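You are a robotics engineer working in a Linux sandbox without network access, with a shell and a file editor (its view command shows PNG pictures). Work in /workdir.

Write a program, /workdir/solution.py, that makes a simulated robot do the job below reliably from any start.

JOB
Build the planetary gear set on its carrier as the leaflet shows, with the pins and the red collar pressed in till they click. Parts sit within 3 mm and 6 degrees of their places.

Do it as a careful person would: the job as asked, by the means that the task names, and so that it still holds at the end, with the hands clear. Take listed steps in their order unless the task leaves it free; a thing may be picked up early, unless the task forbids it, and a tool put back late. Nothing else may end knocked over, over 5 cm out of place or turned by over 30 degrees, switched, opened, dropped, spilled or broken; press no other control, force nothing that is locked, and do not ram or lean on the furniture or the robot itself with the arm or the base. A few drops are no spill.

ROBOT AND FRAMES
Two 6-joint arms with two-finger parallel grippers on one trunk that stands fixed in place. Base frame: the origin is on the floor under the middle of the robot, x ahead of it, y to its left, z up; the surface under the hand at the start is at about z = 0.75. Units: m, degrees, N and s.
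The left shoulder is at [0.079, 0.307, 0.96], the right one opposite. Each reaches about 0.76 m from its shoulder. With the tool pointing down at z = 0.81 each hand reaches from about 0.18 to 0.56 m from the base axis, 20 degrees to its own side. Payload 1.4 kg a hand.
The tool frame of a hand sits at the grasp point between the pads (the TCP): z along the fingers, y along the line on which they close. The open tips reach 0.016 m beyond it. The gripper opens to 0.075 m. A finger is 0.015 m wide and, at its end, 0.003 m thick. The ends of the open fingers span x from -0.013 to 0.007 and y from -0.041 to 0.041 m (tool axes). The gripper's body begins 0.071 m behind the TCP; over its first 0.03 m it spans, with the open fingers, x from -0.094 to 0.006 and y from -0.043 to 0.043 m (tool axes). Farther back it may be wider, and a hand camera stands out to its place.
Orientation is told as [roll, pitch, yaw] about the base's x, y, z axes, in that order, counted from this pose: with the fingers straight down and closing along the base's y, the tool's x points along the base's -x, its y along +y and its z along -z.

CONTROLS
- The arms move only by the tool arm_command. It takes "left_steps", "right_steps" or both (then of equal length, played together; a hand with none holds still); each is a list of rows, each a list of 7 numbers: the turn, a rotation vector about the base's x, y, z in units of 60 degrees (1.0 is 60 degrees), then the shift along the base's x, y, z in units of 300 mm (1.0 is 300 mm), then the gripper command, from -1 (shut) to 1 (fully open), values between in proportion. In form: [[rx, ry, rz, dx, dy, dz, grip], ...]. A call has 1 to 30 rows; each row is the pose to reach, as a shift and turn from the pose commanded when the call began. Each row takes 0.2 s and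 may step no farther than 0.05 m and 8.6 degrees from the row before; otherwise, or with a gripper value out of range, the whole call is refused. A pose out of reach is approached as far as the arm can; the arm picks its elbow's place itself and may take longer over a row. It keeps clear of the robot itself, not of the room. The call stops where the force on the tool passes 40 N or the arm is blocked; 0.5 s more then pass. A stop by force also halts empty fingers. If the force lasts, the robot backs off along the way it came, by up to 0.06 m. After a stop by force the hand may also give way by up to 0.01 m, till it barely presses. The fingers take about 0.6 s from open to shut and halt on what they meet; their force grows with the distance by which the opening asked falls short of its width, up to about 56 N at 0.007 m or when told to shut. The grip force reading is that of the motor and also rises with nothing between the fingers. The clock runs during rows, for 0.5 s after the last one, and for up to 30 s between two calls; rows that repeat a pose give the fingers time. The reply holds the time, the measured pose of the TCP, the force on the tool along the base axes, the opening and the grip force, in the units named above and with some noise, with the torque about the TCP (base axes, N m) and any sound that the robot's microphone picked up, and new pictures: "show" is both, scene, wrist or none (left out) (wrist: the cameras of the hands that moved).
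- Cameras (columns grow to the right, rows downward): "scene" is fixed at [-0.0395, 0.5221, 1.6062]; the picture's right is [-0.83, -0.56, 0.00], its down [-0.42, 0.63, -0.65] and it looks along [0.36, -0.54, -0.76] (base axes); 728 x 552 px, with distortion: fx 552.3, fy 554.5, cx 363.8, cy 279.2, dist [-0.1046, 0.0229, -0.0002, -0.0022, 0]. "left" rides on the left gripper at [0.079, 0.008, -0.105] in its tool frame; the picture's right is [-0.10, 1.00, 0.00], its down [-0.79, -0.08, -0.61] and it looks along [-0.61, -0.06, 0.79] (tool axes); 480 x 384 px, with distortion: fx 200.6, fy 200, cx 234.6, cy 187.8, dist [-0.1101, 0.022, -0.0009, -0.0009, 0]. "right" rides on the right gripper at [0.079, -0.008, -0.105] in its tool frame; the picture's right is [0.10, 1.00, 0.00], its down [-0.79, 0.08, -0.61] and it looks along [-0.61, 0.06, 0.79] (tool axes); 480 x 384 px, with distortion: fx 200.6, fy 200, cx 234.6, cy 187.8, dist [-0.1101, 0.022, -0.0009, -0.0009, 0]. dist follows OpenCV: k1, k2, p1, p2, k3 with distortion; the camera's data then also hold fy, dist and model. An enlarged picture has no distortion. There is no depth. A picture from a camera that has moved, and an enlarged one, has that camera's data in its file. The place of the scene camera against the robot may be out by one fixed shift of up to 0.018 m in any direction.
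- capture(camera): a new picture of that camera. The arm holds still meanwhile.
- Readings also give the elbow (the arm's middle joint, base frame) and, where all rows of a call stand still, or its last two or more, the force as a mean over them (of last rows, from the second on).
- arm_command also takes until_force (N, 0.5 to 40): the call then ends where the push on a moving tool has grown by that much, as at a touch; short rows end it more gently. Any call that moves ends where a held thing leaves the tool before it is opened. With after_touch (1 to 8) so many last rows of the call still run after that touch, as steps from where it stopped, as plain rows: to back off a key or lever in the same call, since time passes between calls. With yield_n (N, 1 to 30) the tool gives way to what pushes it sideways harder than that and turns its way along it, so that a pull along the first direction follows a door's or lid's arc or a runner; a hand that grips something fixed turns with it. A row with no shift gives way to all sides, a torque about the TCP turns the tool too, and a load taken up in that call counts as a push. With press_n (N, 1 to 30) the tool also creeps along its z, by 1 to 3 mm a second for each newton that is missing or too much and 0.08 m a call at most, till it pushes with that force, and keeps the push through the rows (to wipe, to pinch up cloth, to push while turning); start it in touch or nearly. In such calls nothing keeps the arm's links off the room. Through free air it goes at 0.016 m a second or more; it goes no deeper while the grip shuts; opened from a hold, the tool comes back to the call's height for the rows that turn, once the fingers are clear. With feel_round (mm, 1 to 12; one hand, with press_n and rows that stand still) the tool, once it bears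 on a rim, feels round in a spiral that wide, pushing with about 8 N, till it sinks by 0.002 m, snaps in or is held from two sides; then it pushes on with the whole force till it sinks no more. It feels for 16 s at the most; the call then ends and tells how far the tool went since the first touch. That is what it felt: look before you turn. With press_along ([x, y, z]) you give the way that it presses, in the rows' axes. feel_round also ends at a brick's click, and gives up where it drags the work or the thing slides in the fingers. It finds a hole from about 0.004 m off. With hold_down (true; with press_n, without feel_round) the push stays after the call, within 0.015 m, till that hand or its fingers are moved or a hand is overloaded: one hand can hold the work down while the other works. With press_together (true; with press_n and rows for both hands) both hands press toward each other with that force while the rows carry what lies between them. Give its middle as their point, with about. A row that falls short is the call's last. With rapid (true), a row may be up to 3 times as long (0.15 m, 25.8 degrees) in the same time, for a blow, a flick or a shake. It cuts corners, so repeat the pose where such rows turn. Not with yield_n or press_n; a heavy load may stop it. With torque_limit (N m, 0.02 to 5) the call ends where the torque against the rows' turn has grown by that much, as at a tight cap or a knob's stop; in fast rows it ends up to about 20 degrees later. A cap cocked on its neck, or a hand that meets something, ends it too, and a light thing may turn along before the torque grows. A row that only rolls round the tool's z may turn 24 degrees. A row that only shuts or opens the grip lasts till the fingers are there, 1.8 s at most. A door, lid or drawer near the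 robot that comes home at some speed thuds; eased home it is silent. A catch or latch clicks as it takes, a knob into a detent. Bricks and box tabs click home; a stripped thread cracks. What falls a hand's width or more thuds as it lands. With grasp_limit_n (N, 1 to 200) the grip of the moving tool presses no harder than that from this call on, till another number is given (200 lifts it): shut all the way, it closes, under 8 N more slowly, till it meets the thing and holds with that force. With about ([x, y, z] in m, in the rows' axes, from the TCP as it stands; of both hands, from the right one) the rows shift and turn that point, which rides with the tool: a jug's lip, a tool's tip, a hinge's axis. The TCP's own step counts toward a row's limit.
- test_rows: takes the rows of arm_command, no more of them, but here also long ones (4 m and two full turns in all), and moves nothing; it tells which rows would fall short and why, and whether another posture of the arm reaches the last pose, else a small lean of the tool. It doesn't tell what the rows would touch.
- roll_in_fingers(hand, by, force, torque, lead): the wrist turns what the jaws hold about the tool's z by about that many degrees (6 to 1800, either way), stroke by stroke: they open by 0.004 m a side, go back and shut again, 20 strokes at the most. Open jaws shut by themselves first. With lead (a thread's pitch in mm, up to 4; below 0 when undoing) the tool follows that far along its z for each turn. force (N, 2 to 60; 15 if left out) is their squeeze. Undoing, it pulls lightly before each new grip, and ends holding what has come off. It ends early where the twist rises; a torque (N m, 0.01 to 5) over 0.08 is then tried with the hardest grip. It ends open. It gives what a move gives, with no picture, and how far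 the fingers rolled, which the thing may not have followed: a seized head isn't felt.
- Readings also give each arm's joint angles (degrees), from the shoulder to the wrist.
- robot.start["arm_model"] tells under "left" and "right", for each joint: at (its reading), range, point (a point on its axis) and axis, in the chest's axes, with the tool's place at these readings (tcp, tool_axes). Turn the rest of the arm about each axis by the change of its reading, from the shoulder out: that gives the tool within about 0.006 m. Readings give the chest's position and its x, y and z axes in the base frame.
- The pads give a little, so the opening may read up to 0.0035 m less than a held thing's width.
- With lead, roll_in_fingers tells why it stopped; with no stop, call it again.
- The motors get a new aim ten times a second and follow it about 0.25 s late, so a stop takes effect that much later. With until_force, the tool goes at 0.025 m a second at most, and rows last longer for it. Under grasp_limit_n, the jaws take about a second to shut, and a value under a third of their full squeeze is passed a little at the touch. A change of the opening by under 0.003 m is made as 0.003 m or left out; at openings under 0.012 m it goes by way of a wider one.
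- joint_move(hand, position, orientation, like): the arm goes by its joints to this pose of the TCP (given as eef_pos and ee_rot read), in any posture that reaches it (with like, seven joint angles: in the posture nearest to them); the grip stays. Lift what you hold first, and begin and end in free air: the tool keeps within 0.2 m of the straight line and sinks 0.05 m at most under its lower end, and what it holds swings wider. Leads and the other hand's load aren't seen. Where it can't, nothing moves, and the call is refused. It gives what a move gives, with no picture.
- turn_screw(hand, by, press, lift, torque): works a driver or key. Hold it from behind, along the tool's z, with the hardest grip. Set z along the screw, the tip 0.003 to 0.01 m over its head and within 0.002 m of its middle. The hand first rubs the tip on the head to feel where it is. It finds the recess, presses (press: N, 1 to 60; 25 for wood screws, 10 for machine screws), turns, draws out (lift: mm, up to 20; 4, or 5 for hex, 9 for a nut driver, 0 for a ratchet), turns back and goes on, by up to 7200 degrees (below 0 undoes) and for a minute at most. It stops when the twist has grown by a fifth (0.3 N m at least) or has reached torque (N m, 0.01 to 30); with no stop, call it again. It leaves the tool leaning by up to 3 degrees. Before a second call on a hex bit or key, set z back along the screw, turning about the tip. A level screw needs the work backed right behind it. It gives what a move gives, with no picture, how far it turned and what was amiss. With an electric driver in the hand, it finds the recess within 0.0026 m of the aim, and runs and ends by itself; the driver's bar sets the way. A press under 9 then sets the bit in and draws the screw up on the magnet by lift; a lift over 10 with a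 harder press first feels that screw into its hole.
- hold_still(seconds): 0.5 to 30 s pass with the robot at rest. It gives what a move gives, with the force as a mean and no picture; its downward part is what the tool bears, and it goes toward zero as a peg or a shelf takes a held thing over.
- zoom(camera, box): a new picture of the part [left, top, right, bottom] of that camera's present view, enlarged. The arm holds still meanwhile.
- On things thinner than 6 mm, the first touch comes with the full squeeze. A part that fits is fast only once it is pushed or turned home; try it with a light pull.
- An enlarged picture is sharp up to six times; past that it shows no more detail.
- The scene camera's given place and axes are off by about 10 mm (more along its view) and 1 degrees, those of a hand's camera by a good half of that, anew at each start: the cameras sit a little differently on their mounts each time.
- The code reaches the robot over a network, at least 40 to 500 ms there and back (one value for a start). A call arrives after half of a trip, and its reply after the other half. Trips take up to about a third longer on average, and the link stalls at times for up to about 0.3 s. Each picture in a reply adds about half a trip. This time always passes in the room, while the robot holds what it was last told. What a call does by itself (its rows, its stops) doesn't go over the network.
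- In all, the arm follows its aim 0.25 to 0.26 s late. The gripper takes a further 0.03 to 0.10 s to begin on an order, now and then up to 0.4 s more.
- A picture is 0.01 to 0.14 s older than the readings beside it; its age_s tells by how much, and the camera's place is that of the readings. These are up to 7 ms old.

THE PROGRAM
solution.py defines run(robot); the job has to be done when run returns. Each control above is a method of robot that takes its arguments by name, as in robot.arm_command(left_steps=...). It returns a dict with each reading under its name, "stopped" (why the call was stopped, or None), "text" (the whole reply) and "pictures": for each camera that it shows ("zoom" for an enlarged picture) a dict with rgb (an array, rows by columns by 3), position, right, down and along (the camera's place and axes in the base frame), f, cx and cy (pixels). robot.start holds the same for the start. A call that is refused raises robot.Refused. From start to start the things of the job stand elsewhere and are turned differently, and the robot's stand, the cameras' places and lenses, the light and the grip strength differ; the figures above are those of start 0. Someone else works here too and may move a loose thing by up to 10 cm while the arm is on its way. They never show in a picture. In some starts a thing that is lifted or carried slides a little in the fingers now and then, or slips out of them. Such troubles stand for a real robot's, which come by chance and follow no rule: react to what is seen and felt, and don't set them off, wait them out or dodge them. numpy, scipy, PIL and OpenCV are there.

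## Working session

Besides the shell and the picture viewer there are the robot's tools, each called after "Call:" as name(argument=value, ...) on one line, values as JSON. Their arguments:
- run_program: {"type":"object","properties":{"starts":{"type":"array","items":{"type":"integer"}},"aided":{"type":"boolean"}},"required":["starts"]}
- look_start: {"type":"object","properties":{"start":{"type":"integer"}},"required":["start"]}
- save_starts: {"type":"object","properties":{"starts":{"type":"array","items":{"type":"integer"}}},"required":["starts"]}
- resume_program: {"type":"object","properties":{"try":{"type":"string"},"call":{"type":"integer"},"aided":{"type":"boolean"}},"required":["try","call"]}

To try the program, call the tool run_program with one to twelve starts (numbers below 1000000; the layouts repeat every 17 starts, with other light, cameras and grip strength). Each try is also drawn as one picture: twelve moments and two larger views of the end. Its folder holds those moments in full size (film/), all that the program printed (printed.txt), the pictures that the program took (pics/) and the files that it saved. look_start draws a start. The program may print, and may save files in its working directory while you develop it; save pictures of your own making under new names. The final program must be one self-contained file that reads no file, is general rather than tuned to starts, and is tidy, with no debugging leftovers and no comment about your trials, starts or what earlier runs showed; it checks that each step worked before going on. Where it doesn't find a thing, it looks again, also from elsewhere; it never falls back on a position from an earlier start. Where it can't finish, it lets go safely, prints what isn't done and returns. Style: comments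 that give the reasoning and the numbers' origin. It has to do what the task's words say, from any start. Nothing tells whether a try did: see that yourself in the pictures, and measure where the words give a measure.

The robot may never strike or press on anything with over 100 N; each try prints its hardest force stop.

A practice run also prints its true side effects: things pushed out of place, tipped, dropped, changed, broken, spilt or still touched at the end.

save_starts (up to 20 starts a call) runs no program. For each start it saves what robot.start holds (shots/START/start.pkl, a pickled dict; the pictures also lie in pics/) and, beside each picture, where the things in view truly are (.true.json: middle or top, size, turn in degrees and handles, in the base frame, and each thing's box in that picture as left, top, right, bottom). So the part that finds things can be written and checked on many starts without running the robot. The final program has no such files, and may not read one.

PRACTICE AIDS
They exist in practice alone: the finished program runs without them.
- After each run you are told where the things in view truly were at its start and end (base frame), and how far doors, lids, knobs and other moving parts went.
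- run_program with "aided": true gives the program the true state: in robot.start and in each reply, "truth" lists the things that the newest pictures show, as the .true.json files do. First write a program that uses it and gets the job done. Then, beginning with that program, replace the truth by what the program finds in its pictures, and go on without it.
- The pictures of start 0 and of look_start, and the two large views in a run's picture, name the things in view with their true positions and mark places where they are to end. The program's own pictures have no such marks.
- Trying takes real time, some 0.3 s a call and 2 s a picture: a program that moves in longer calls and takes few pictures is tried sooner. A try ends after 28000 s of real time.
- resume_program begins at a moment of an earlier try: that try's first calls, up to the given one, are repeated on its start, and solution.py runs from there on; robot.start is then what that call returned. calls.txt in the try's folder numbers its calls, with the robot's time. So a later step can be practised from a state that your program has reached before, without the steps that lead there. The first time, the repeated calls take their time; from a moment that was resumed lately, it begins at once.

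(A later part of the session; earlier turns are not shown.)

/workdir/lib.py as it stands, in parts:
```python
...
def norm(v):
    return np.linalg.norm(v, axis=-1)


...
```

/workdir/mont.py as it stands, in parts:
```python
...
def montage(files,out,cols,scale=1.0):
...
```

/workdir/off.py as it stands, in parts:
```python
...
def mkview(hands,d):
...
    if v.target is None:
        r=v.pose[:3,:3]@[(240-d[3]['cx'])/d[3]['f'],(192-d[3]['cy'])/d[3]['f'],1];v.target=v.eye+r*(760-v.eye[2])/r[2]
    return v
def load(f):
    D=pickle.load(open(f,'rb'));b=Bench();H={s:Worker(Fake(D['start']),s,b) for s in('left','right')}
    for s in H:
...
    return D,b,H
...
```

```bash
cd /workdir; cat src/m5_bench.py src/m6_worker.py src/m7_survey.py; cat d1.py off.py dbg.py build.py
```

```text
# --------------------------------------------------------------------- bench

PLATFORM = np.array([185.0, 440.0, 875.0])  # front, half width and top of the robot's own plate


def behind_platform(points, eye):
    """Which points on the bench the robot's plate hides from an eye above it."""
    share = (PLATFORM[2] - points[..., 2:]) / np.maximum(eye[..., 2:] - points[..., 2:], 1)
    crossing = points + share.clip(0, 1) * (eye - points)
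    return ((np.minimum(crossing[..., 0], points[..., 0] + 25) < PLATFORM[0])
            & (abs(crossing[..., 1]) < PLATFORM[1]))


def disc(radius):
    return cv2.getStructuringElement(cv2.MORPH_ELLIPSE, (2 * radius + 1,) * 2)


class Bench:
    """The parts that are known, and a map of the heights of everything else."""
    CELL = 2.0

    def __init__(self):
        x, y = np.meshgrid(np.arange(-100, 1000, self.CELL), np.arange(-720, 780, self.CELL),
                           indexing='ij')
        self.spots = np.dstack([x, y, np.full_like(x, TABLE)])
        self.parts = []
        # Until the bench has been seen, all of it counts as crowded, and its back as tall.
        self.clutter = np.clip((x - 490) * 2.3, 70, 290).astype(np.float32)
        self.bare = np.zeros(x.shape, bool)

    def cells(self, points):
        index = np.rint((points[..., :2] - self.spots[0, 0, :2]) / self.CELL).astype(int)
        return tuple(np.moveaxis(index.clip(0, np.array(self.bare.shape) - 1), -1, 0))

    def footprint(self, points):
        mask = np.zeros(self.bare.shape, np.uint8)
        corners = np.stack(self.cells(points)[::-1], -1).astype(np.int32)
        return cv2.fillConvexPoly(mask, cv2.convexHull(corners), 1) > 0

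    def relief(self, without=(), margin=2):
        """A function that tells how far points are above whatever lies within margin of them."""
        height = self.clutter + np.float32(TABLE)
        for part in self.parts:
            if part not in without:
                for rim in part.rims():
                    mask = self.footprint(rim)
                    height[mask] = np.maximum(height[mask], rim[:, 2].max())
        height[(abs(self.spots[..., :2]) < PLATFORM[:2]).all(-1)] = PLATFORM[2]
        height = cv2.dilate(height, disc(int(margin / self.CELL)))
        return lambda points: points[..., 2] - height[self.cells(points)]

    def outline(self, view, shape, without=(), colour=None):
        """A function that gives the edges of a shape which this view would show at a pose."""
        def visible(pose):
            edges = shape.edges(apply(inv(pose), view.eye))
            points = apply(pose, edges[:, :3])
            hidden = view.behind_fingers(points)
            for part in self.parts:
                if part not in without and norm(part.middle - place_of(pose)) < 160:
                    hidden |= part.hides(points, view.eye)
            if colour is not None:
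                edges[:, 9:] = colour
            return edges[~hidden]
        return visible


# ------------------------------------------------------ moving over the bench

def grid(*axes):
    """All combinations of the values, as one flat array for each axis."""
    return [values.ravel() for values in np.meshgrid(*axes, indexing='ij')]


class Worker(Hand):
    """A hand that knows the bench and what it is holding."""

    def __init__(self, robot, side, bench):
        super().__init__(robot, side)
        self.bench = bench
        self.held, self.in_hand = None, None    # a part, and its pose in tool axes
        self.outward = np.sign(self.chain.base[1])

    def bearing(self, point):
        return np.arctan2(*(point - self.chain.base)[1::-1])

    def hull(self, opening=None):
        points = hand_hull(self.gap if opening is None else opening, self.mount())
        if self.held:
            points = np.vstack([points, *Part(self.held.shape, self.in_hand).rims()])
        return points

    def raised(self, q, height):
        """Joint angles with the tool lifted to this height, as nearly as the arm can."""
        T = self.tool(q)
        q = self.joints(shift(max(0, height - T[2, 3]) * Z) @ T)
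        low = self.chain.low + 2 * DEG
        low[2] = 16 * DEG
        return np.clip(q, low, self.chain.high - 2 * DEG)

    def travel(self, goal):
        """Goes to a pose by the joints, over everything in the way but no higher than need be,
        so that a part that is lost hasn't far to fall."""
        above, hull = self.bench.relief([self.held], margin=10), self.hull()
        ends = np.array([self.q, self.joints(goal)])
        lowest, best = self.tool(ends)[:, 2, 3].min(), None
        for height in lowest + np.r_[0:100:10, 100:301:25]:
            first, last = (self.raised(q, height) for q in ends)
            across = np.linspace(first, last, int(abs(last - first).max() / (2 * DEG)) + 2)
            room = above(apply(self.tool(across), hull)).min()
            if best is None or room > best[0] + 1:
                best = room, across
            if room >= 10:
                break
        self.follow([*best[1][::3], best[1][-1], ends[1]])
        if self.stopped:
            raise Trouble('the %s hand was stopped: %s' % (self.side, self.stopped))

    def park(self):
        self.travel(tool_pose([270, 430 * self.outward, 970], 30 * DEG * self.outward, 15 * DEG))

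    def viewpoints(self, point, distance):
        """Free poses from which the camera sees a point ahead of the fingers, the steepest and
        nearest first."""
        yaw, lean, side, stretch = grid(np.arange(-120, 121, 20) * DEG, np.arange(-10, 56, 8) * DEG,
                                        [-0.4, 0, 0.4], [1, 1.25, 1.6, 2])
        T = tool_pose(np.zeros(3), yaw + self.bearing(point), lean)
        # 0.45 up in the picture is midway between its upper border and the fingertips.
        ray = unit(np.c_[side, np.full_like(side, -0.45), np.ones_like(side)])
        seen = apply(self.mount(), ray * (distance * stretch)[:, None])
        T[:, :3, 3] = point - np.einsum('nij,nj->ni', T[:, :3, :3], seen)
        eye = place_of(T @ self.mount())
        usable = (self.leeway(T) > 4 * DEG) & ~behind_platform(point, eye - 40 * X)
        T, eye, stretch, side = T[usable], eye[usable], stretch[usable], side[usable]
        above = self.bench.relief([self.held], margin=16)
        sight = point + np.linspace(0.25, 1, 8)[:, None] * (eye - point)[:, None]
        free = above(apply(T, self.hull())).min(1) > 20
        cost = (np.arccos(unit(eye - point)[:, 2]) / (25 * DEG)) ** 2 + 5 * np.log(stretch)
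        cost += abs(side) + norm(self.joints(T) - self.q) / 2 + 10 * (above(sight).min(1) < -10)
        return T[free][np.argsort(cost[free])]

    def inspect(self, point, radius, distance, choice=0):
        """Goes to where a point is seen well and takes a picture; None if there is no such place.
        A higher choice looks from another side."""
        poses = self.viewpoints(point, distance)
        if not len(poses):
            return None
        self.travel(spread_out(poses[:60], self.joints(poses[:60]), choice + 1)[-1])
        return self.look(point, radius)


def spread_out(things, places, count):
    """The first thing, and then each time the one farthest from those already chosen."""
    chosen = [0]
    while len(chosen) < count:
        chosen.append(norm(places[:, None] - places[chosen]).min(1).argmax())
    return things[chosen]


# ------------------------------------------------------- survey and calibration

def on_bench(place, yaw=0.0, height=0.0):
    return upright([place[0], place[1], TABLE + height], yaw)


def resting_poses(shape, place):
    """The ways in which a part may lie at a place, and how far the true pose may be from them."""
    if shape is PIN:
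        lying = shift(6 * Z) @ spin(1, np.pi / 2) @ shift(-18 * Z)
        return [on_bench(place, yaw) @ lying for yaw in np.arange(0, 180, 12) * DEG]
    if shape is STAR:
        return [on_bench(place, yaw, 9) for yaw in np.arange(0, 90, 6) * DEG]
    return [on_bench(place, 0, 9 if shape is BEARING else 0)]


def detect(bench, view, shape, place, reach, count):
    """Fits of a shape at the likeliest spots within reach of a place."""
    outline = bench.outline(view, shape, bench.parts)
    template = lambda pose: shape.edges(apply(inv(pose), view.eye))
    thin = shape in (BEARING, STAR)
    doubt = [5, 5, 8, 0.2, 0.2, 0.2] if thin else [5, 5, 2, 0.02, 0.02, 0.2]
    found = search(view, template, resting_poses(shape, place), reach, level=True, count=count)
    out = []
    for score, pose in found:
        if score > 0.2:
            out.append(refine(view, outline, pose, doubt, reaches=(5, 3, 2, 2)))
            out[-1].score = score
    return out


def sweep(hand):
    """Overlapping pictures of this hand's half of the bench, as far as either arm reaches."""
    views = []
    rows = (60, 250, 440) if hand.outward > 0 else (-100, -260, -410)
    for k, y in enumerate(rows):
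        for x in (250, 400, 550, 700)[::(-1) ** k]:
            view = hand.inspect(np.array([x, y, TABLE + 10]), 100, 300)
            if view:
                views.append(view)
    return views


def find_carrier(bench, view, place, reach, yaws):
    outline = bench.outline(view, CARRIER, bench.parts)
    poses = [on_bench(place, yaw, DISC) for yaw in yaws]
    fits = [refine(view, outline, pose, [30, 30, 30, 0.1, 0.1, 0.1], reaches=(10, 6, 4, 3, 2, 2))
            for score, pose in search(view, outline, poses, reach, level=True) if score > 0.2]
    return fits[0] if fits and fits[0].support > 0.6 and len(fits[0].edges) > 120 else None


def calibrate(hands, fits, carrier):
    """Sets the hands' errors and the carrier's place so that all pictures show it there, level."""
    # Likely sizes of the errors, from the task's description of arms and cameras.
    likely = np.r_[[0.7 * DEG] * 3, [3 * DEG] * 3, [10] * 3, [6] * 3, [0.5 * DEG] * 3, [0.3] * 3]
    noise = np.r_[[0.5] * 3, [0.2 * DEG] * 3]

    def misses(x):
        pose, out = on_bench(x[:2], x[2] * DEG, DISC), [x[3:]]
        for hand, scaled in zip(hands, x[3:].reshape(len(hands), -1)):
            own = [fit for fit in fits if fit.view.hand is hand]
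            cameras = hand.camera(np.reshape([fit.view.q for fit in own], (-1, 6)), scaled * likely)
            out += [change(pose, camera @ fit.seen) / noise for camera, fit in zip(cameras, own)]
        return np.concatenate(out)

    start = np.concatenate([carrier.pose[:2, 3], [yaw_of(carrier.pose) / DEG]]
                           + [hand.errors / likely for hand in hands])
    result = least_squares(misses, start, loss='soft_l1', f_scale=2, max_nfev=25)
    carrier.pose = on_bench(result.x[:2], result.x[2] * DEG, DISC)
    for hand, scaled in zip(hands, result.x[3:].reshape(len(hands), -1)):
        hand.errors = scaled * likely
    return result.fun[36:].reshape(-1, 6)


def set_up(hands, bench, carrier):
    """Each hand looks at the carrier from well spread postures and is calibrated on it."""
    fits = []
    for hand in hands:
        poses = hand.viewpoints(place_of(carrier.pose), 220)
        poses = poses[:max(12, len(poses) * 2 // 3)]
        for k, pose in enumerate(spread_out(poses, hand.joints(poses), 8)):
            hand.travel(pose)
            view = hand.look(place_of(carrier.pose), 85 if k else 105)
            yaws = yaw_of(carrier.pose) + np.arange(-8, 9, 4) * DEG
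            fit = find_carrier(bench, view, place_of(carrier.pose), 50, yaws)
            if fit:
                fits.append(fit)
                if k in (0, 3, 7):
                    calibrate(hands, fits, carrier)
        hand.fingers = [hand.look(apply(hand.tool(), 8 * Z), 42)]
        hand.park()
    calibrate(hands, fits, carrier)
    return fits
import pickle,time
def run(robot):
    bench=Bench();hands=[Worker(robot,s,bench) for s in('left','right')];views=[];t=time.process_time()
    truth={}
    for h in hands[::-1]: h.park()
    for h in hands: views+=sweep(h);h.park()
    t1=time.process_time();best=None
    for v in views:
        mid=v.eye+v.pose[:3,2]*(TABLE+DISC-v.eye[2])/v.pose[2,2]
        if abs(mid[1])>200 or not 330<mid[0]<650: continue
        f=find_carrier(bench,v,mid,130,np.arange(-45,45,7.5)*DEG)
        if f and(not best or f.agree.sum()>best.agree.sum()):best=f
    out=dict(start=robot.start,views=dbg.dumpviews(views));t2=time.process_time()
    if best:
        carrier=Part(CARRIER,on_bench(place_of(best.pose),yaw_of(best.pose),DISC));bench.parts.append(carrier);out['carrier']=carrier.pose
        F=set_up(hands,bench,carrier);out['carrier']=carrier.pose
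        for h in hands:
            fits=[f for f in F if f.view.hand is h]
            out[h.side]=dict(views=dbg.dumpviews([f.view for f in fits]),seen=[f.seen for f in fits],errors=h.errors,fingers=dbg.dumpviews(h.fingers))
    print(len(views),best and [len(out[h.side]['seen']) for h in hands],np.diff([t,t1,t2,time.process_time()]).round(1))
    pickle.dump(out,open('log.pkl','wb'))
# offline helpers
import pickle,glob,json,re,cv2,numpy as np
from lib import *
from mont import montage
np.set_printoptions(precision=2,suppress=True,linewidth=170)
class Fake:
    def __init__(s,start): s.start=start
def mkview(hands,d):
    h=hands[d[0]];h.q=d[1];h.gap=d[2];v=View(d[3],h,d[4] if len(d)>4 else None)
    if v.target is None:
        r=v.pose[:3,:3]@[(240-d[3]['cx'])/d[3]['f'],(192-d[3]['cy'])/d[3]['f'],1];v.target=v.eye+r*(760-v.eye[2])/r[2]
    return v
def load(f):
    D=pickle.load(open(f,'rb'));b=Bench();H={s:Worker(Fake(D['start']),s,b) for s in('left','right')}
    for s in H:
        if s in D: H[s].errors=np.r_[D[s]['errors'],0,0,0][:18]
    return D,b,H
NAMES={'pinion pin':PIN,'planet pinion':PINION,'centre gear':SUN,'ring gear':RING,'lock collar':COLLAR,'needle thrust bearing':BEARING,'star plate':STAR}
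def truth(s):
    seen={}
    for f in sorted(glob.glob(f'/workdir/shots/{s%17}/**/*.true.json',recursive=True)):
        for t in json.load(open(f))['things']:
            if t['name'] in NAMES: seen[(t['name'],tuple(t['centre']))]=(NAMES[t['name']],np.array(t['centre'])*1000,t)
    L=list(seen.values());sp=[t for t in L if t[0] is STAR][0][1]
    return L,np.array([sp[0]+155,sp[1]-36,782])
def draw(v,E=None,T=None,s=2,im=None,agree=None,col=(0,255,0)):
    if im is None: im=cv2.resize(v.lens['rgb'][...,::-1],None,fx=s,fy=s,interpolation=cv2.INTER_CUBIC)
    if E is not None:
      for i,u in enumerate((v.pixels(apply(T,E[:,:3]))+.5)*s-.5):
        if abs(u).max()<1e4: cv2.circle(im,(int(u[0]*16),int(u[1]*16)),18,col if agree is None or agree[i]>.3 else (0,0,255),-1,cv2.LINE_AA,4)
    return im
def drawfit(f,s=2,im=None): return draw(f.view,f.edges,f.pose,s,im,f.agree)
def fitdims(make,p0,free,items,its=4,doubt=(20,20,20,.2,.2,.2)):
    """items: [view,pose]; make(p)->edges(eye)"""
    p=np.array(p0,float)
    for it in range(its):
        H=1e-3*np.eye(len(free));g=0;fits=[]
        for item in items:
            v,T=item[:2];db=item[2] if len(item)>2 else doubt
            def ol(T,p=None):
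                E=make(P if p is None else p)(apply(inv(T),v.eye));return E[~v.behind_fingers(apply(T,E[:,:3]))]
            P=p;f=refine(v,ol,T,db,prior=item[3] if len(item)>3 else None);item[1]=T=f.pose;fits.append(f);E=f.edges
            if len(E)<10: continue
            found,n,w=trace(v,E,T,3);X_=apply(T,E[:,:3]);u=v.pixels(X_);r=((found-u)*n).sum(1)
            Jt=np.stack([((v.pixels(X_+.01*e)-u)*n).sum(1)/.01 for e in np.eye(3)],1);J=np.c_[Jt,np.cross(X_-place_of(T),Jt)];Jp=[]
            for k in free:
                E2=ol(T,p+1e-3*np.eye(len(p))[k]);j=norm(E[:,None,:3]-E2[None,:,:3]).argmin(1);d=((v.pixels(apply(T,E2[j,:3]))-u)*n).sum(1)/1e-3;Jp.append(np.where(abs(d)<100,d,0))
            Jp=np.array(Jp).T;W=w/(1+(r/1.5)**2);B=np.diag(1/np.array(db)**2)
            Jp=Jp-J@np.linalg.solve((J.T*W)@J+B,(J.T*W)@Jp);H=H+(Jp.T*W)@Jp;g=g+(Jp.T*W)@r
        p[free]+=np.linalg.solve(H,g)
    return p,np.sqrt(np.diag(np.linalg.inv(H))),fits
def cropfit(f,size=330,rad=None):
    u=f.view.pixels(apply(f.pose,f.edges[:,:3])) if len(f.edges) else np.array([[0,0],[480,384.]]);c=(u.max(0)+u.min(0))/2;w=(u.max(0)-u.min(0)).max()*.75+8;s=size/(2*w)
    im=cv2.warpAffine(f.view.lens['rgb'][...,::-1].copy(),np.array([[s,0,-(c[0]-w)*s],[0,s,-(c[1]-w)*s]]),(size,size),flags=cv2.INTER_CUBIC)
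    if len(f.edges):
      for a,q in zip(f.agree,(u-c+w)*s): cv2.circle(im,(int(q[0]*16),int(q[1]*16)),16,(0,255,0) if a>.3 else (0,0,255),-1,cv2.LINE_AA,4)
    return im
import pickle,numpy as np,cv2,time
def dumpviews(views): return [(v.hand.side,v.q,v.gap,v.lens,v.target) for v in views]
def attach(G): pass
import sys,glob
# python3 build.py [driver.py] [--final]
args=[a for a in sys.argv[1:] if not a.startswith('--')]
src=''.join(open(f).read() for f in sorted(glob.glob('/workdir/src/m*.py')))
open('/workdir/lib.py','w').write(src)
if '--final' not in sys.argv:
    src+='\n\nimport sys; sys.path.insert(0,"/workdir"); import dbg\n'
    for a in args: src+=open(a).read()
    src+='\ndbg.attach(globals())\n'
open('/workdir/solution.py','w').write(src)
compile(src,'solution.py','exec')
```

View /workdir/start0/pics/000_scene.png

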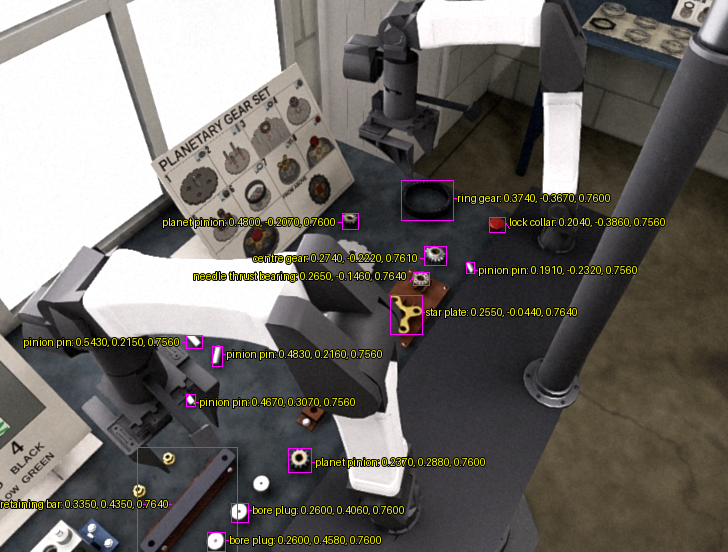

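```bash
cd /workdir; cat mont.py; cat o1.py; cat o2.py; ls runs runs/016_start0; cat shots/0/pics/*scene*.true.json 2>/dev/null | head -c 1500; ls shots shots/0 shots/0/*
```

```text
import sys, cv2, numpy as np
def montage(files,out,cols,scale=1.0):
    ims=[cv2.imread(f) if isinstance(f,str) else f for f in files]
    ims=[cv2.resize(i,None,fx=scale,fy=scale,interpolation=cv2.INTER_AREA if scale<1 else cv2.INTER_CUBIC) for i in ims]
    h=max(i.shape[0] for i in ims); w=max(i.shape[1] for i in ims)
    rows=(len(ims)+cols-1)//cols
    M=np.zeros((rows*h,cols*w,3),np.uint8)
    for k,i in enumerate(ims):
        r,c=divmod(k,cols); M[r*h:r*h+i.shape[0],c*w:c*w+i.shape[1]]=i
    cv2.imwrite(out,M)
if __name__=='__main__':
    montage(sys.argv[4:],sys.argv[1],int(sys.argv[2]),float(sys.argv[3]))
from off import *
import time,sys
R=[]
for st in (0,16,3,5,7,9,12,14):
    D,b,H=load(f'runs/016_start{st}/log.pkl');L,c=truth(st);V=[mkview(H,d) for d in D['views']];t=time.time()
    if st==16: L.append((PIN,np.array([669,55,756.]),0))
    if 'carrier' not in D:
        F=[f for f in(find_carrier(b,v,v.target,130,np.arange(-45,45,7.5)*DEG) for v in V if abs(v.target[1])<200 and 330<v.target[0]<650) if f]
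        car=Part(CARRIER,upright(c));calibrate(list(H.values()),F,car);print(len(F),end=' ')
        for v in V:v.refresh()
    else: car=Part(CARRIER,D['carrier'])
    W=car.pose@inv(upright(c));t=time.time()
    for i,v in enumerate(V):
        for sh,n in((PIN,5),(PINION,5),(SUN,2),(BEARING,2),(RING,1),(STAR,1),(COLLAR,1)):
            for f in detect(b,v,sh,v.target,150,n):
                m=Part(sh,f.pose).middle;d=[(norm((apply(W,p)-m)[:2]),k) for k,(s,p,_) in enumerate(L) if s is sh];e,k=min(d)
                near=min((norm((apply(W,p)-m)[:2]),s.name) for s,p,_ in L)
                R.append((st,i,sh.name,k if e<20 else -1,f.score,f.support,len(f.edges),m-apply(W,L[k][1]),near[1] if near[0]<25 else '',cv2.getRectSubPix(drawfit(f,2),(150,150),tuple(map(float,v.pixels(m).clip(0,380*1.25)*2))) if f.support>.4 else None))
    print(st,round(time.time()-t,1))
pickle.dump(R,open('det.pkl','wb'))
from off import *
R=pickle.load(open('det.pkl','rb'));ims=[]
for n in sorted(set(r[2] for r in R)):
    best={}
    for r in R:
        if r[2]==n and r[3]>=0 and r[5]>best.get((r[0],r[3]),[0]*9)[5]: best[r[0],r[3]]=r
    T=sorted(best.values(),key=lambda r:r[5]);F=sorted([r for r in R if r[2]==n and r[3]<0],key=lambda r:-r[5])
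    print(n,len(T),'true low',[(round(float(r[4]),2),round(float(r[5]),2)) for r in T[:4]],'false high',[(round(float(r[4]),2),round(float(r[5]),2),r[6],r[8]) for r in F[:6]])
    print('   err',np.array([r[7] for r in T if r[0] in(0,16)]).round(1).tolist())
    ims+=[r[9] if r[9] is not None else np.zeros((150,150,3),np.uint8) for r in (T[:4]+(F*9+T)[:8])]
montage(ims,'v/a.png',12)
runs:
002_start1
003_start4
004_start4
005_start10
005_start13
005_start4
006_start13
006_start4
007_start10
008_start4
009_start4
010_start13
010_start4
011_start4
012_start4
013_start13
014_start16
015_start0
015_start3
016_start0
016_start12
016_start14
016_start16
016_start3
016_start5
016_start7
016_start9

runs/016_start0:
calls.txt
film
film.png
log.pkl
pics
printed.txt
solution.py
{"time_s": 0.0, "things": [{"name": "needle thrust bearing", "centre": [0.265, -0.146, 0.764], "size": [0.033, 0.033, 0.004], "yaw": -87.0, "tilt": 0, "foot_top_z": [0.762, 0.766], "box": [413, 272, 429, 285]}, {"name": "centre gear", "centre": [0.274, -0.222, 0.761], "size": [0.044, 0.044, 0.022], "yaw": -169.0, "tilt": 0, "foot_top_z": [0.75, 0.771], "box": [424, 246, 446, 265]}, {"name": "planet pinion", "centre": [0.48, -0.207, 0.76], "size": [0.033, 0.033, 0.02], "yaw": 22.0, "tilt": 0, "foot_top_z": [0.75, 0.77], "box": [342, 213, 358, 229]}, {"name": "planet pinion", "centre": [0.237, 0.288, 0.76], "size": [0.033, 0.033, 0.02], "yaw": -148.0, "tilt": 0, "foot_top_z": [0.75, 0.77], "box": [288, 448, 311, 472]}, {"name": "planet pinion", "centre": [0.362, 0.046, 0.76], "size": [0.033, 0.033, 0.02], "yaw": -115.0, "tilt": 0, "foot_top_z": [0.75, 0.77]}, {"name": "planet pinion", "centre": [0.427, 0.078, 0.76], "size": [0.033, 0.033, 0.02], "yaw": 78.0, "tilt": 0, "foot_top_z": [0.75, 0.77]}, {"name": "ring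 gear", "centre": [0.374, -0.367, 0.76], "size": [0.118, 0.118, 0.02], "yaw": -45.0, "tilt": 0, "foot_top_z": [0.75, 0.77], "box": [401, 180, 453, 220]}, {"name": "star plate", "centre": [0.255, -0.044, 0.764], "size": [0.092, 0.092, 0.005], "yaw": -45.0, "tilt": 0, "foot_top_z": [0.762, 0.767], "box": [390, 295, 422, 334]}, {"name": "pinion pin", "centre": [0.483, 0.216, 0.756], "size": [0.012, 0.012, 0.036], "yaw": -58.0, "tilt": 90, "foot_top_z": [0.75, 0.762], "box":shots/0/start.pkl

shots:
0
1
10
11
12
13
14
15
16
2
3
4
5
6
7
8
9

shots/0:
pics
start.pkl

shots/0/pics:
000_left.json
000_left.png
000_left.true.json
000_right.json
000_right.png
000_right.true.json
000_scene.json
000_scene.png
000_scene.true.json
```

```bash
cd /workdir; cat > o5.py <<'E'
from off import *
import sys
D,b,H=load(f'runs/016_start{sys.argv[1]}/log.pkl');V=[mkview(H,d) for d in D['views']]
montage([v.lens['rgb'][...,::-1] for v in V],'v/a.png',6,0.62)
E
rm -f v/a.png; python3 o5.py 16; python3 - <<'E'
import pickle
D=pickle.load(open('/workdir/runs/007_start10/log.pkl','rb'))
print(type(D),len(D)); 
print(D.keys() if isinstance(D,dict) else [ (d.keys() if isinstance(d,dict) else type(d)) for d in D[:2]])
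E
ls runs/007_start10/pics | head -80
```

```text
<class 'dict'> 2
dict_keys(['start', 'log'])
000_left.json
000_left.png
000_right.json
000_right.png
000_scene.json
000_scene.png
006_zoom.json
006_zoom.png
010_zoom.json
010_zoom.png
016_zoom.json
016_zoom.png
021_zoom.json
021_zoom.png
026_zoom.json
026_zoom.png
030_zoom.json
030_zoom.png
035_zoom.json
035_zoom.png
040_zoom.json
040_zoom.png
045_zoom.json
045_zoom.png
050_zoom.json
050_zoom.png
056_zoom.json
056_zoom.png
061_zoom.json
061_zoom.png
066_zoom.json
066_zoom.png
071_zoom.json
071_zoom.png
076_zoom.json
076_zoom.png
078_zoom.json
078_zoom.png
081_zoom.json
081_zoom.png
083_zoom.json
083_zoom.png
086_zoom.json
086_zoom.png
```

View /workdir/v/a.png

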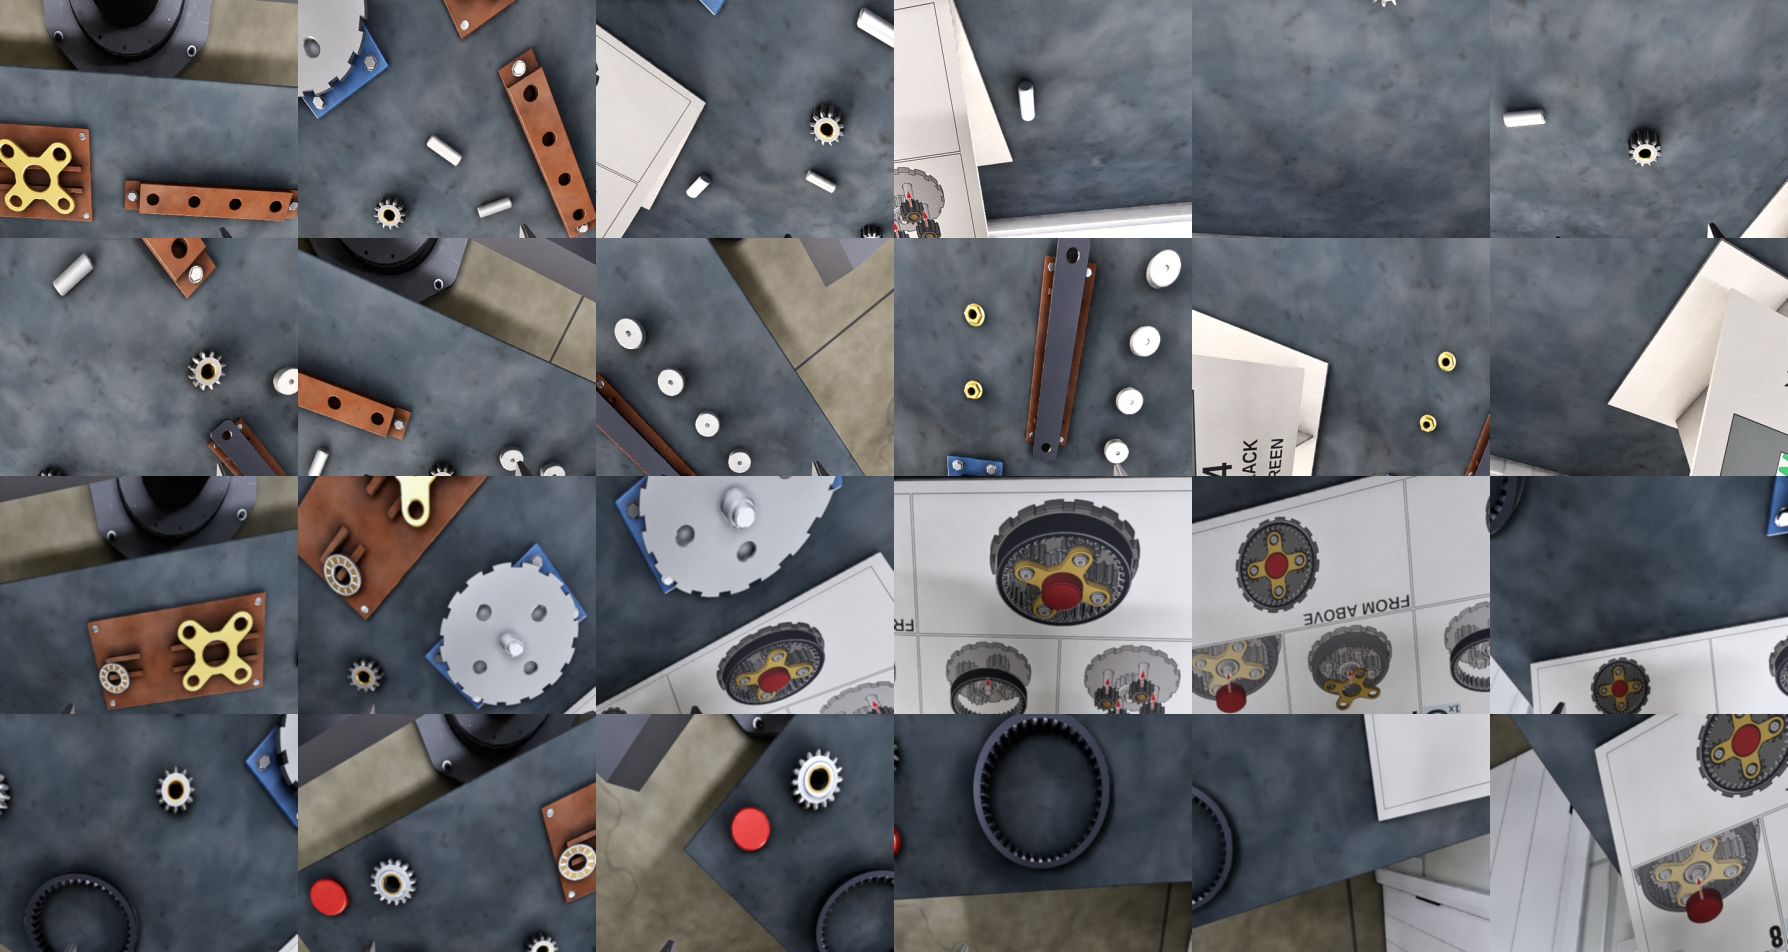

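```bash
cd /workdir; rm -f v/a.png; python3 mont.py v/a.png 5 0.8 runs/007_start10/pics/0{06,10,16,21,26,30,35,40,45,50,56,61,66,71,76,78,81,83,86}_zoom.png; cat o4.py
```

```text
from off import *
D=pickle.load(open('runs/007_start10/log.pkl','rb'));b=Bench();H={s:Worker(Fake(D['start']),s,b) for s in('left','right')};L,c=truth(10);V=[]
for l in D['log'][:14]:
    h=H[l['h']];h.q=h.chain.solve(picture_pose(l['pic'])@inv(h.nominal_mount));V.append(mkview(H,(l['h'],h.q,75,l['pic'])))
def sun(p):
    def e(eye):
        r=arc(p[0],p[1],48,LIGHT);return np.vstack([r[~behind_cylinder(r[:,:3],eye,13,p[1]+.1,22)],arc(p[2],22,32,-LIGHT),arc(p[3],22,32,WARM)])
    return e
def pinion(p): return lambda eye:np.vstack([arc(p[0],20,48,LIGHT),bore(p[1],20,p[2],32,eye),arc(p[3],20,32,WARM)])
def bearing(p): return lambda eye:np.vstack([arc(p[0],4,48,LIGHT),bore(p[1],4,p[2],32,eye)])
def star(p):
    def e(eye):
        parts=[arc(p[0],5,32,-LIGHT)]
        for k,hole in enumerate(HOLES):
            a=k*np.pi/2;parts+=[arc(p[1],5,16,-LIGHT,hole),arc(p[2],5,14,LIGHT,hole,(a-np.pi/2,a+np.pi/2))]
        return np.vstack(parts)
    return e
def ring(p): return lambda eye:np.vstack([arc(p[0],20,100,EITHER),arc(p[1],20,100,-LIGHT)])
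def collar(p): return lambda eye:silhouette([(18-p[0],0),(18,p[0]),(18,12-p[1]),(18-p[1],12)],56,eye,RED)
def pin(p): return lambda eye:silhouette([(6-p[0],0),(6,p[0]),(6,p[1]-p[0]),(6-p[0],p[1])],24,eye,LIGHT)
ims=[]
for i,sh,mk,p0,free in((0,SUN,sun,[16.66,16,8.3,9.7],[1,2,3]),(10,PINION,pinion,[11.6,6.25,.8,8.1],[1,2,3]),(4,BEARING,bearing,[16.3,8.4,.4],[1,2]),(6,STAR,star,[12.9,7,11],[0,1,2]),(8,RING,ring,[59,53.1],[1]),(2,COLLAR,collar,[1.5,1.5],[0,1]),(12,PIN,pin,[.8,36],[0,1])):
    items=[]
    for v in V[i:i+2]:
        best=None
        for dz in(-15,-7,0,7,15):
            r=search(v,lambda T:sh.edges(apply(inv(T),v.eye)),[shift([0,0,dz])@T for T in resting_poses(sh,v.target)],60,True)[0]
            if not best or r[0]>best[0]:best=r
        items.append([v,refine(v,lambda T:mk(np.array(p0))(apply(inv(T),v.eye)),best[1],[20,20,20,.1,.1,.1],reaches=(12,8,6,4,3)).pose])
    p,sd,F=fitdims(mk,p0,free,items,doubt=(20,20,20,.1,.1,.1));print(sh.name,p,sd,[(round(f.support,2),round(Part(sh,f.pose).middle[2],1)) for f in F]);ims+=[cropfit(f,260) for f in F]
montage(ims,'v/a.png',7)
```

View /workdir/v/a.png

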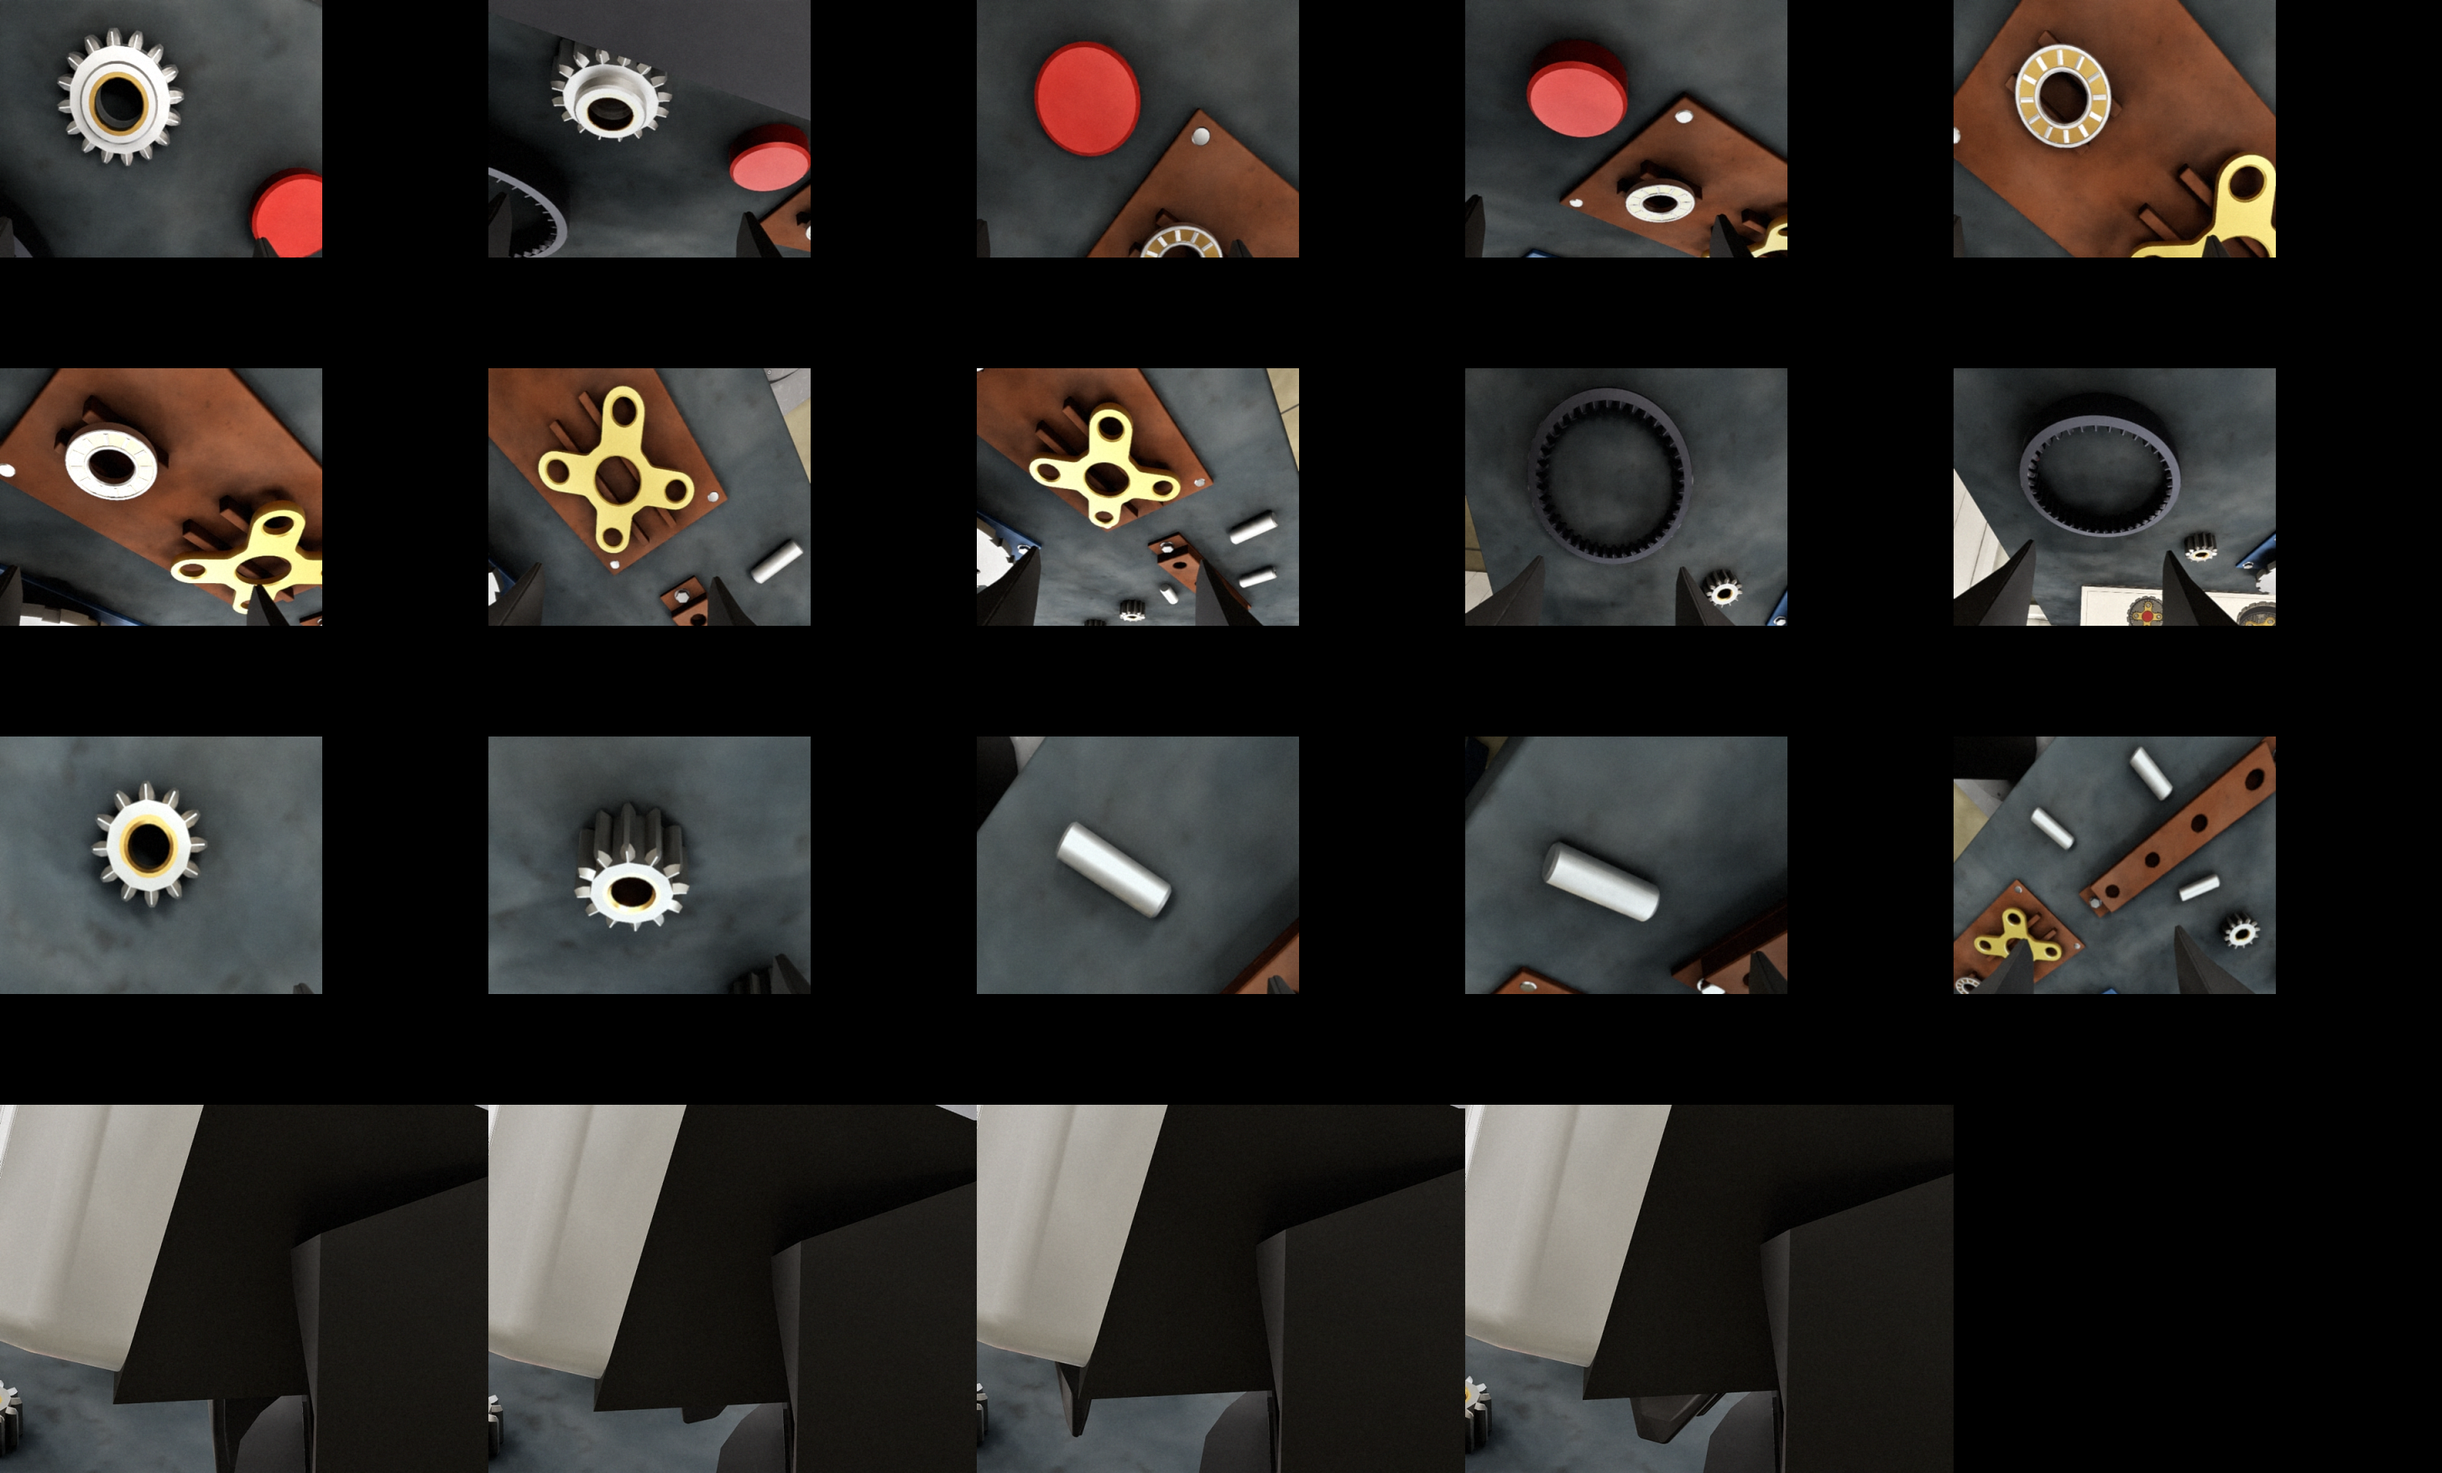

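```bash
cd /workdir; cat > o6.py <<'E'
from off import *
import sys
def tones(view):
    log=np.log(cv2.GaussianBlur(view.rgb,(0,0),1.2)+12);grey=log.mean(-1)
    return log,grey,log-grey[...,None]
def mat(view,tint):
    log,grey,chroma=tones(view)
    slope=norm(np.dstack([cv2.Sobel(log,-1,1,0),cv2.Sobel(log,-1,0,1)]))/8
    off=norm(chroma-tint)
    labels,count=ndimage.label((slope<0.05)&(off<0.25))
    index=np.arange(count+1)
    good=(ndimage.mean(off<0.08,labels,index)>0.4)&(np.bincount(labels.ravel())>600)&(index>0)
    return good[labels]
ims=[]
for st in map(int,sys.argv[1:]):
    D,b,H=load(f'runs/016_start{st}/log.pkl');V=[mkview(H,d) for d in D['views']]
    for h in H.values():
        own=[v for v in V if v.hand is h];C=np.array([tones(v)[2][::8,::8] for v in own]).reshape(-1,3);tint=np.median(C,0)
        for _ in range(5): tint=np.median(C[norm(C-tint)<0.07],0)
        print(st,tint,np.array([np.median(tones(v)[2][::8,::8].reshape(-1,3),0) for v in own])[:,[0,2]].round(2).tolist())
        for v in own:
            im=v.lens['rgb'][...,::-1].copy();m=mat(v,tint);im[m,1]=im[m,1]//2+100;ims.append(im)
montage(ims,'v/a.png',8,0.4)
E
rm -f v/a.png; python3 o6.py 16 5
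```

```text
16 [-0.07 -0.    0.07] [[-0.029999999329447746, 0.05000000074505806], [-0.05999999865889549, 0.07000000029802322], [-0.05999999865889549, 0.07000000029802322], [-0.05000000074505806, 0.05000000074505806], [-0.07000000029802322, 0.07999999821186066], [-0.05999999865889549, 0.05999999865889549], [-0.05999999865889549, 0.05999999865889549], [-0.05000000074505806, 0.05999999865889549], [-0.05000000074505806, 0.05999999865889549], [-0.05999999865889549, 0.07000000029802322], [-0.05999999865889549, 0.05999999865889549], [-0.05999999865889549, 0.05999999865889549]]
16 [-0.01 -0.01  0.01] [[-0.05999999865889549, 0.07999999821186066], [-0.07999999821186066, 0.09000000357627869], [-0.029999999329447746, 0.03999999910593033], [-0.0, 0.009999999776482582], [-0.009999999776482582, 0.009999999776482582], [-0.10999999940395355, 0.10999999940395355], [-0.10999999940395355, 0.11999999731779099], [-0.09000000357627869, 0.10000000149011612], [-0.05000000074505806, 0.07999999821186066], [-0.10000000149011612, 0.10999999940395355], [-0.09000000357627869, 0.10000000149011612], [-0.009999999776482582, 0.009999999776482582]]
5 [-0.04  0.02  0.02] [[0.07999999821186066, -0.14000000059604645], [-0.029999999329447746, 0.009999999776482582], [-0.03999999910593033, 0.019999999552965164], [0.019999999552965164, -0.029999999329447746], [-0.029999999329447746, 0.009999999776482582], [-0.03999999910593033, 0.019999999552965164], [-0.03999999910593033, 0.019999999552965164], [0.07999999821186066, -0.14000000059604645], [0.07999999821186066, -0.12999999523162842], [-0.03999999910593033, 0.009999999776482582], [-0.029999999329447746, 0.009999999776482582], [-0.029999999329447746, 0.009999999776482582]]
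5 [ 0.02  0.01 -0.03] [[0.10999999940395355, -0.1599999964237213], [-0.029999999329447746, 0.019999999552965164], [-0.029999999329447746, 0.019999999552965164], [0.029999999329447746, -0.029999999329447746], [0.019999999552965164, -0.019999999552965164], [-0.019999999552965164, 0.009999999776482582], [-0.029999999329447746, 0.019999999552965164], [0.11999999731779099, -0.17000000178813934], [0.12999999523162842, -0.1899999976158142], [0.12999999523162842, -0.1899999976158142], [0.11999999731779099, -0.18000000715255737], [0.029999999329447746, -0.03999999910593033]]
```

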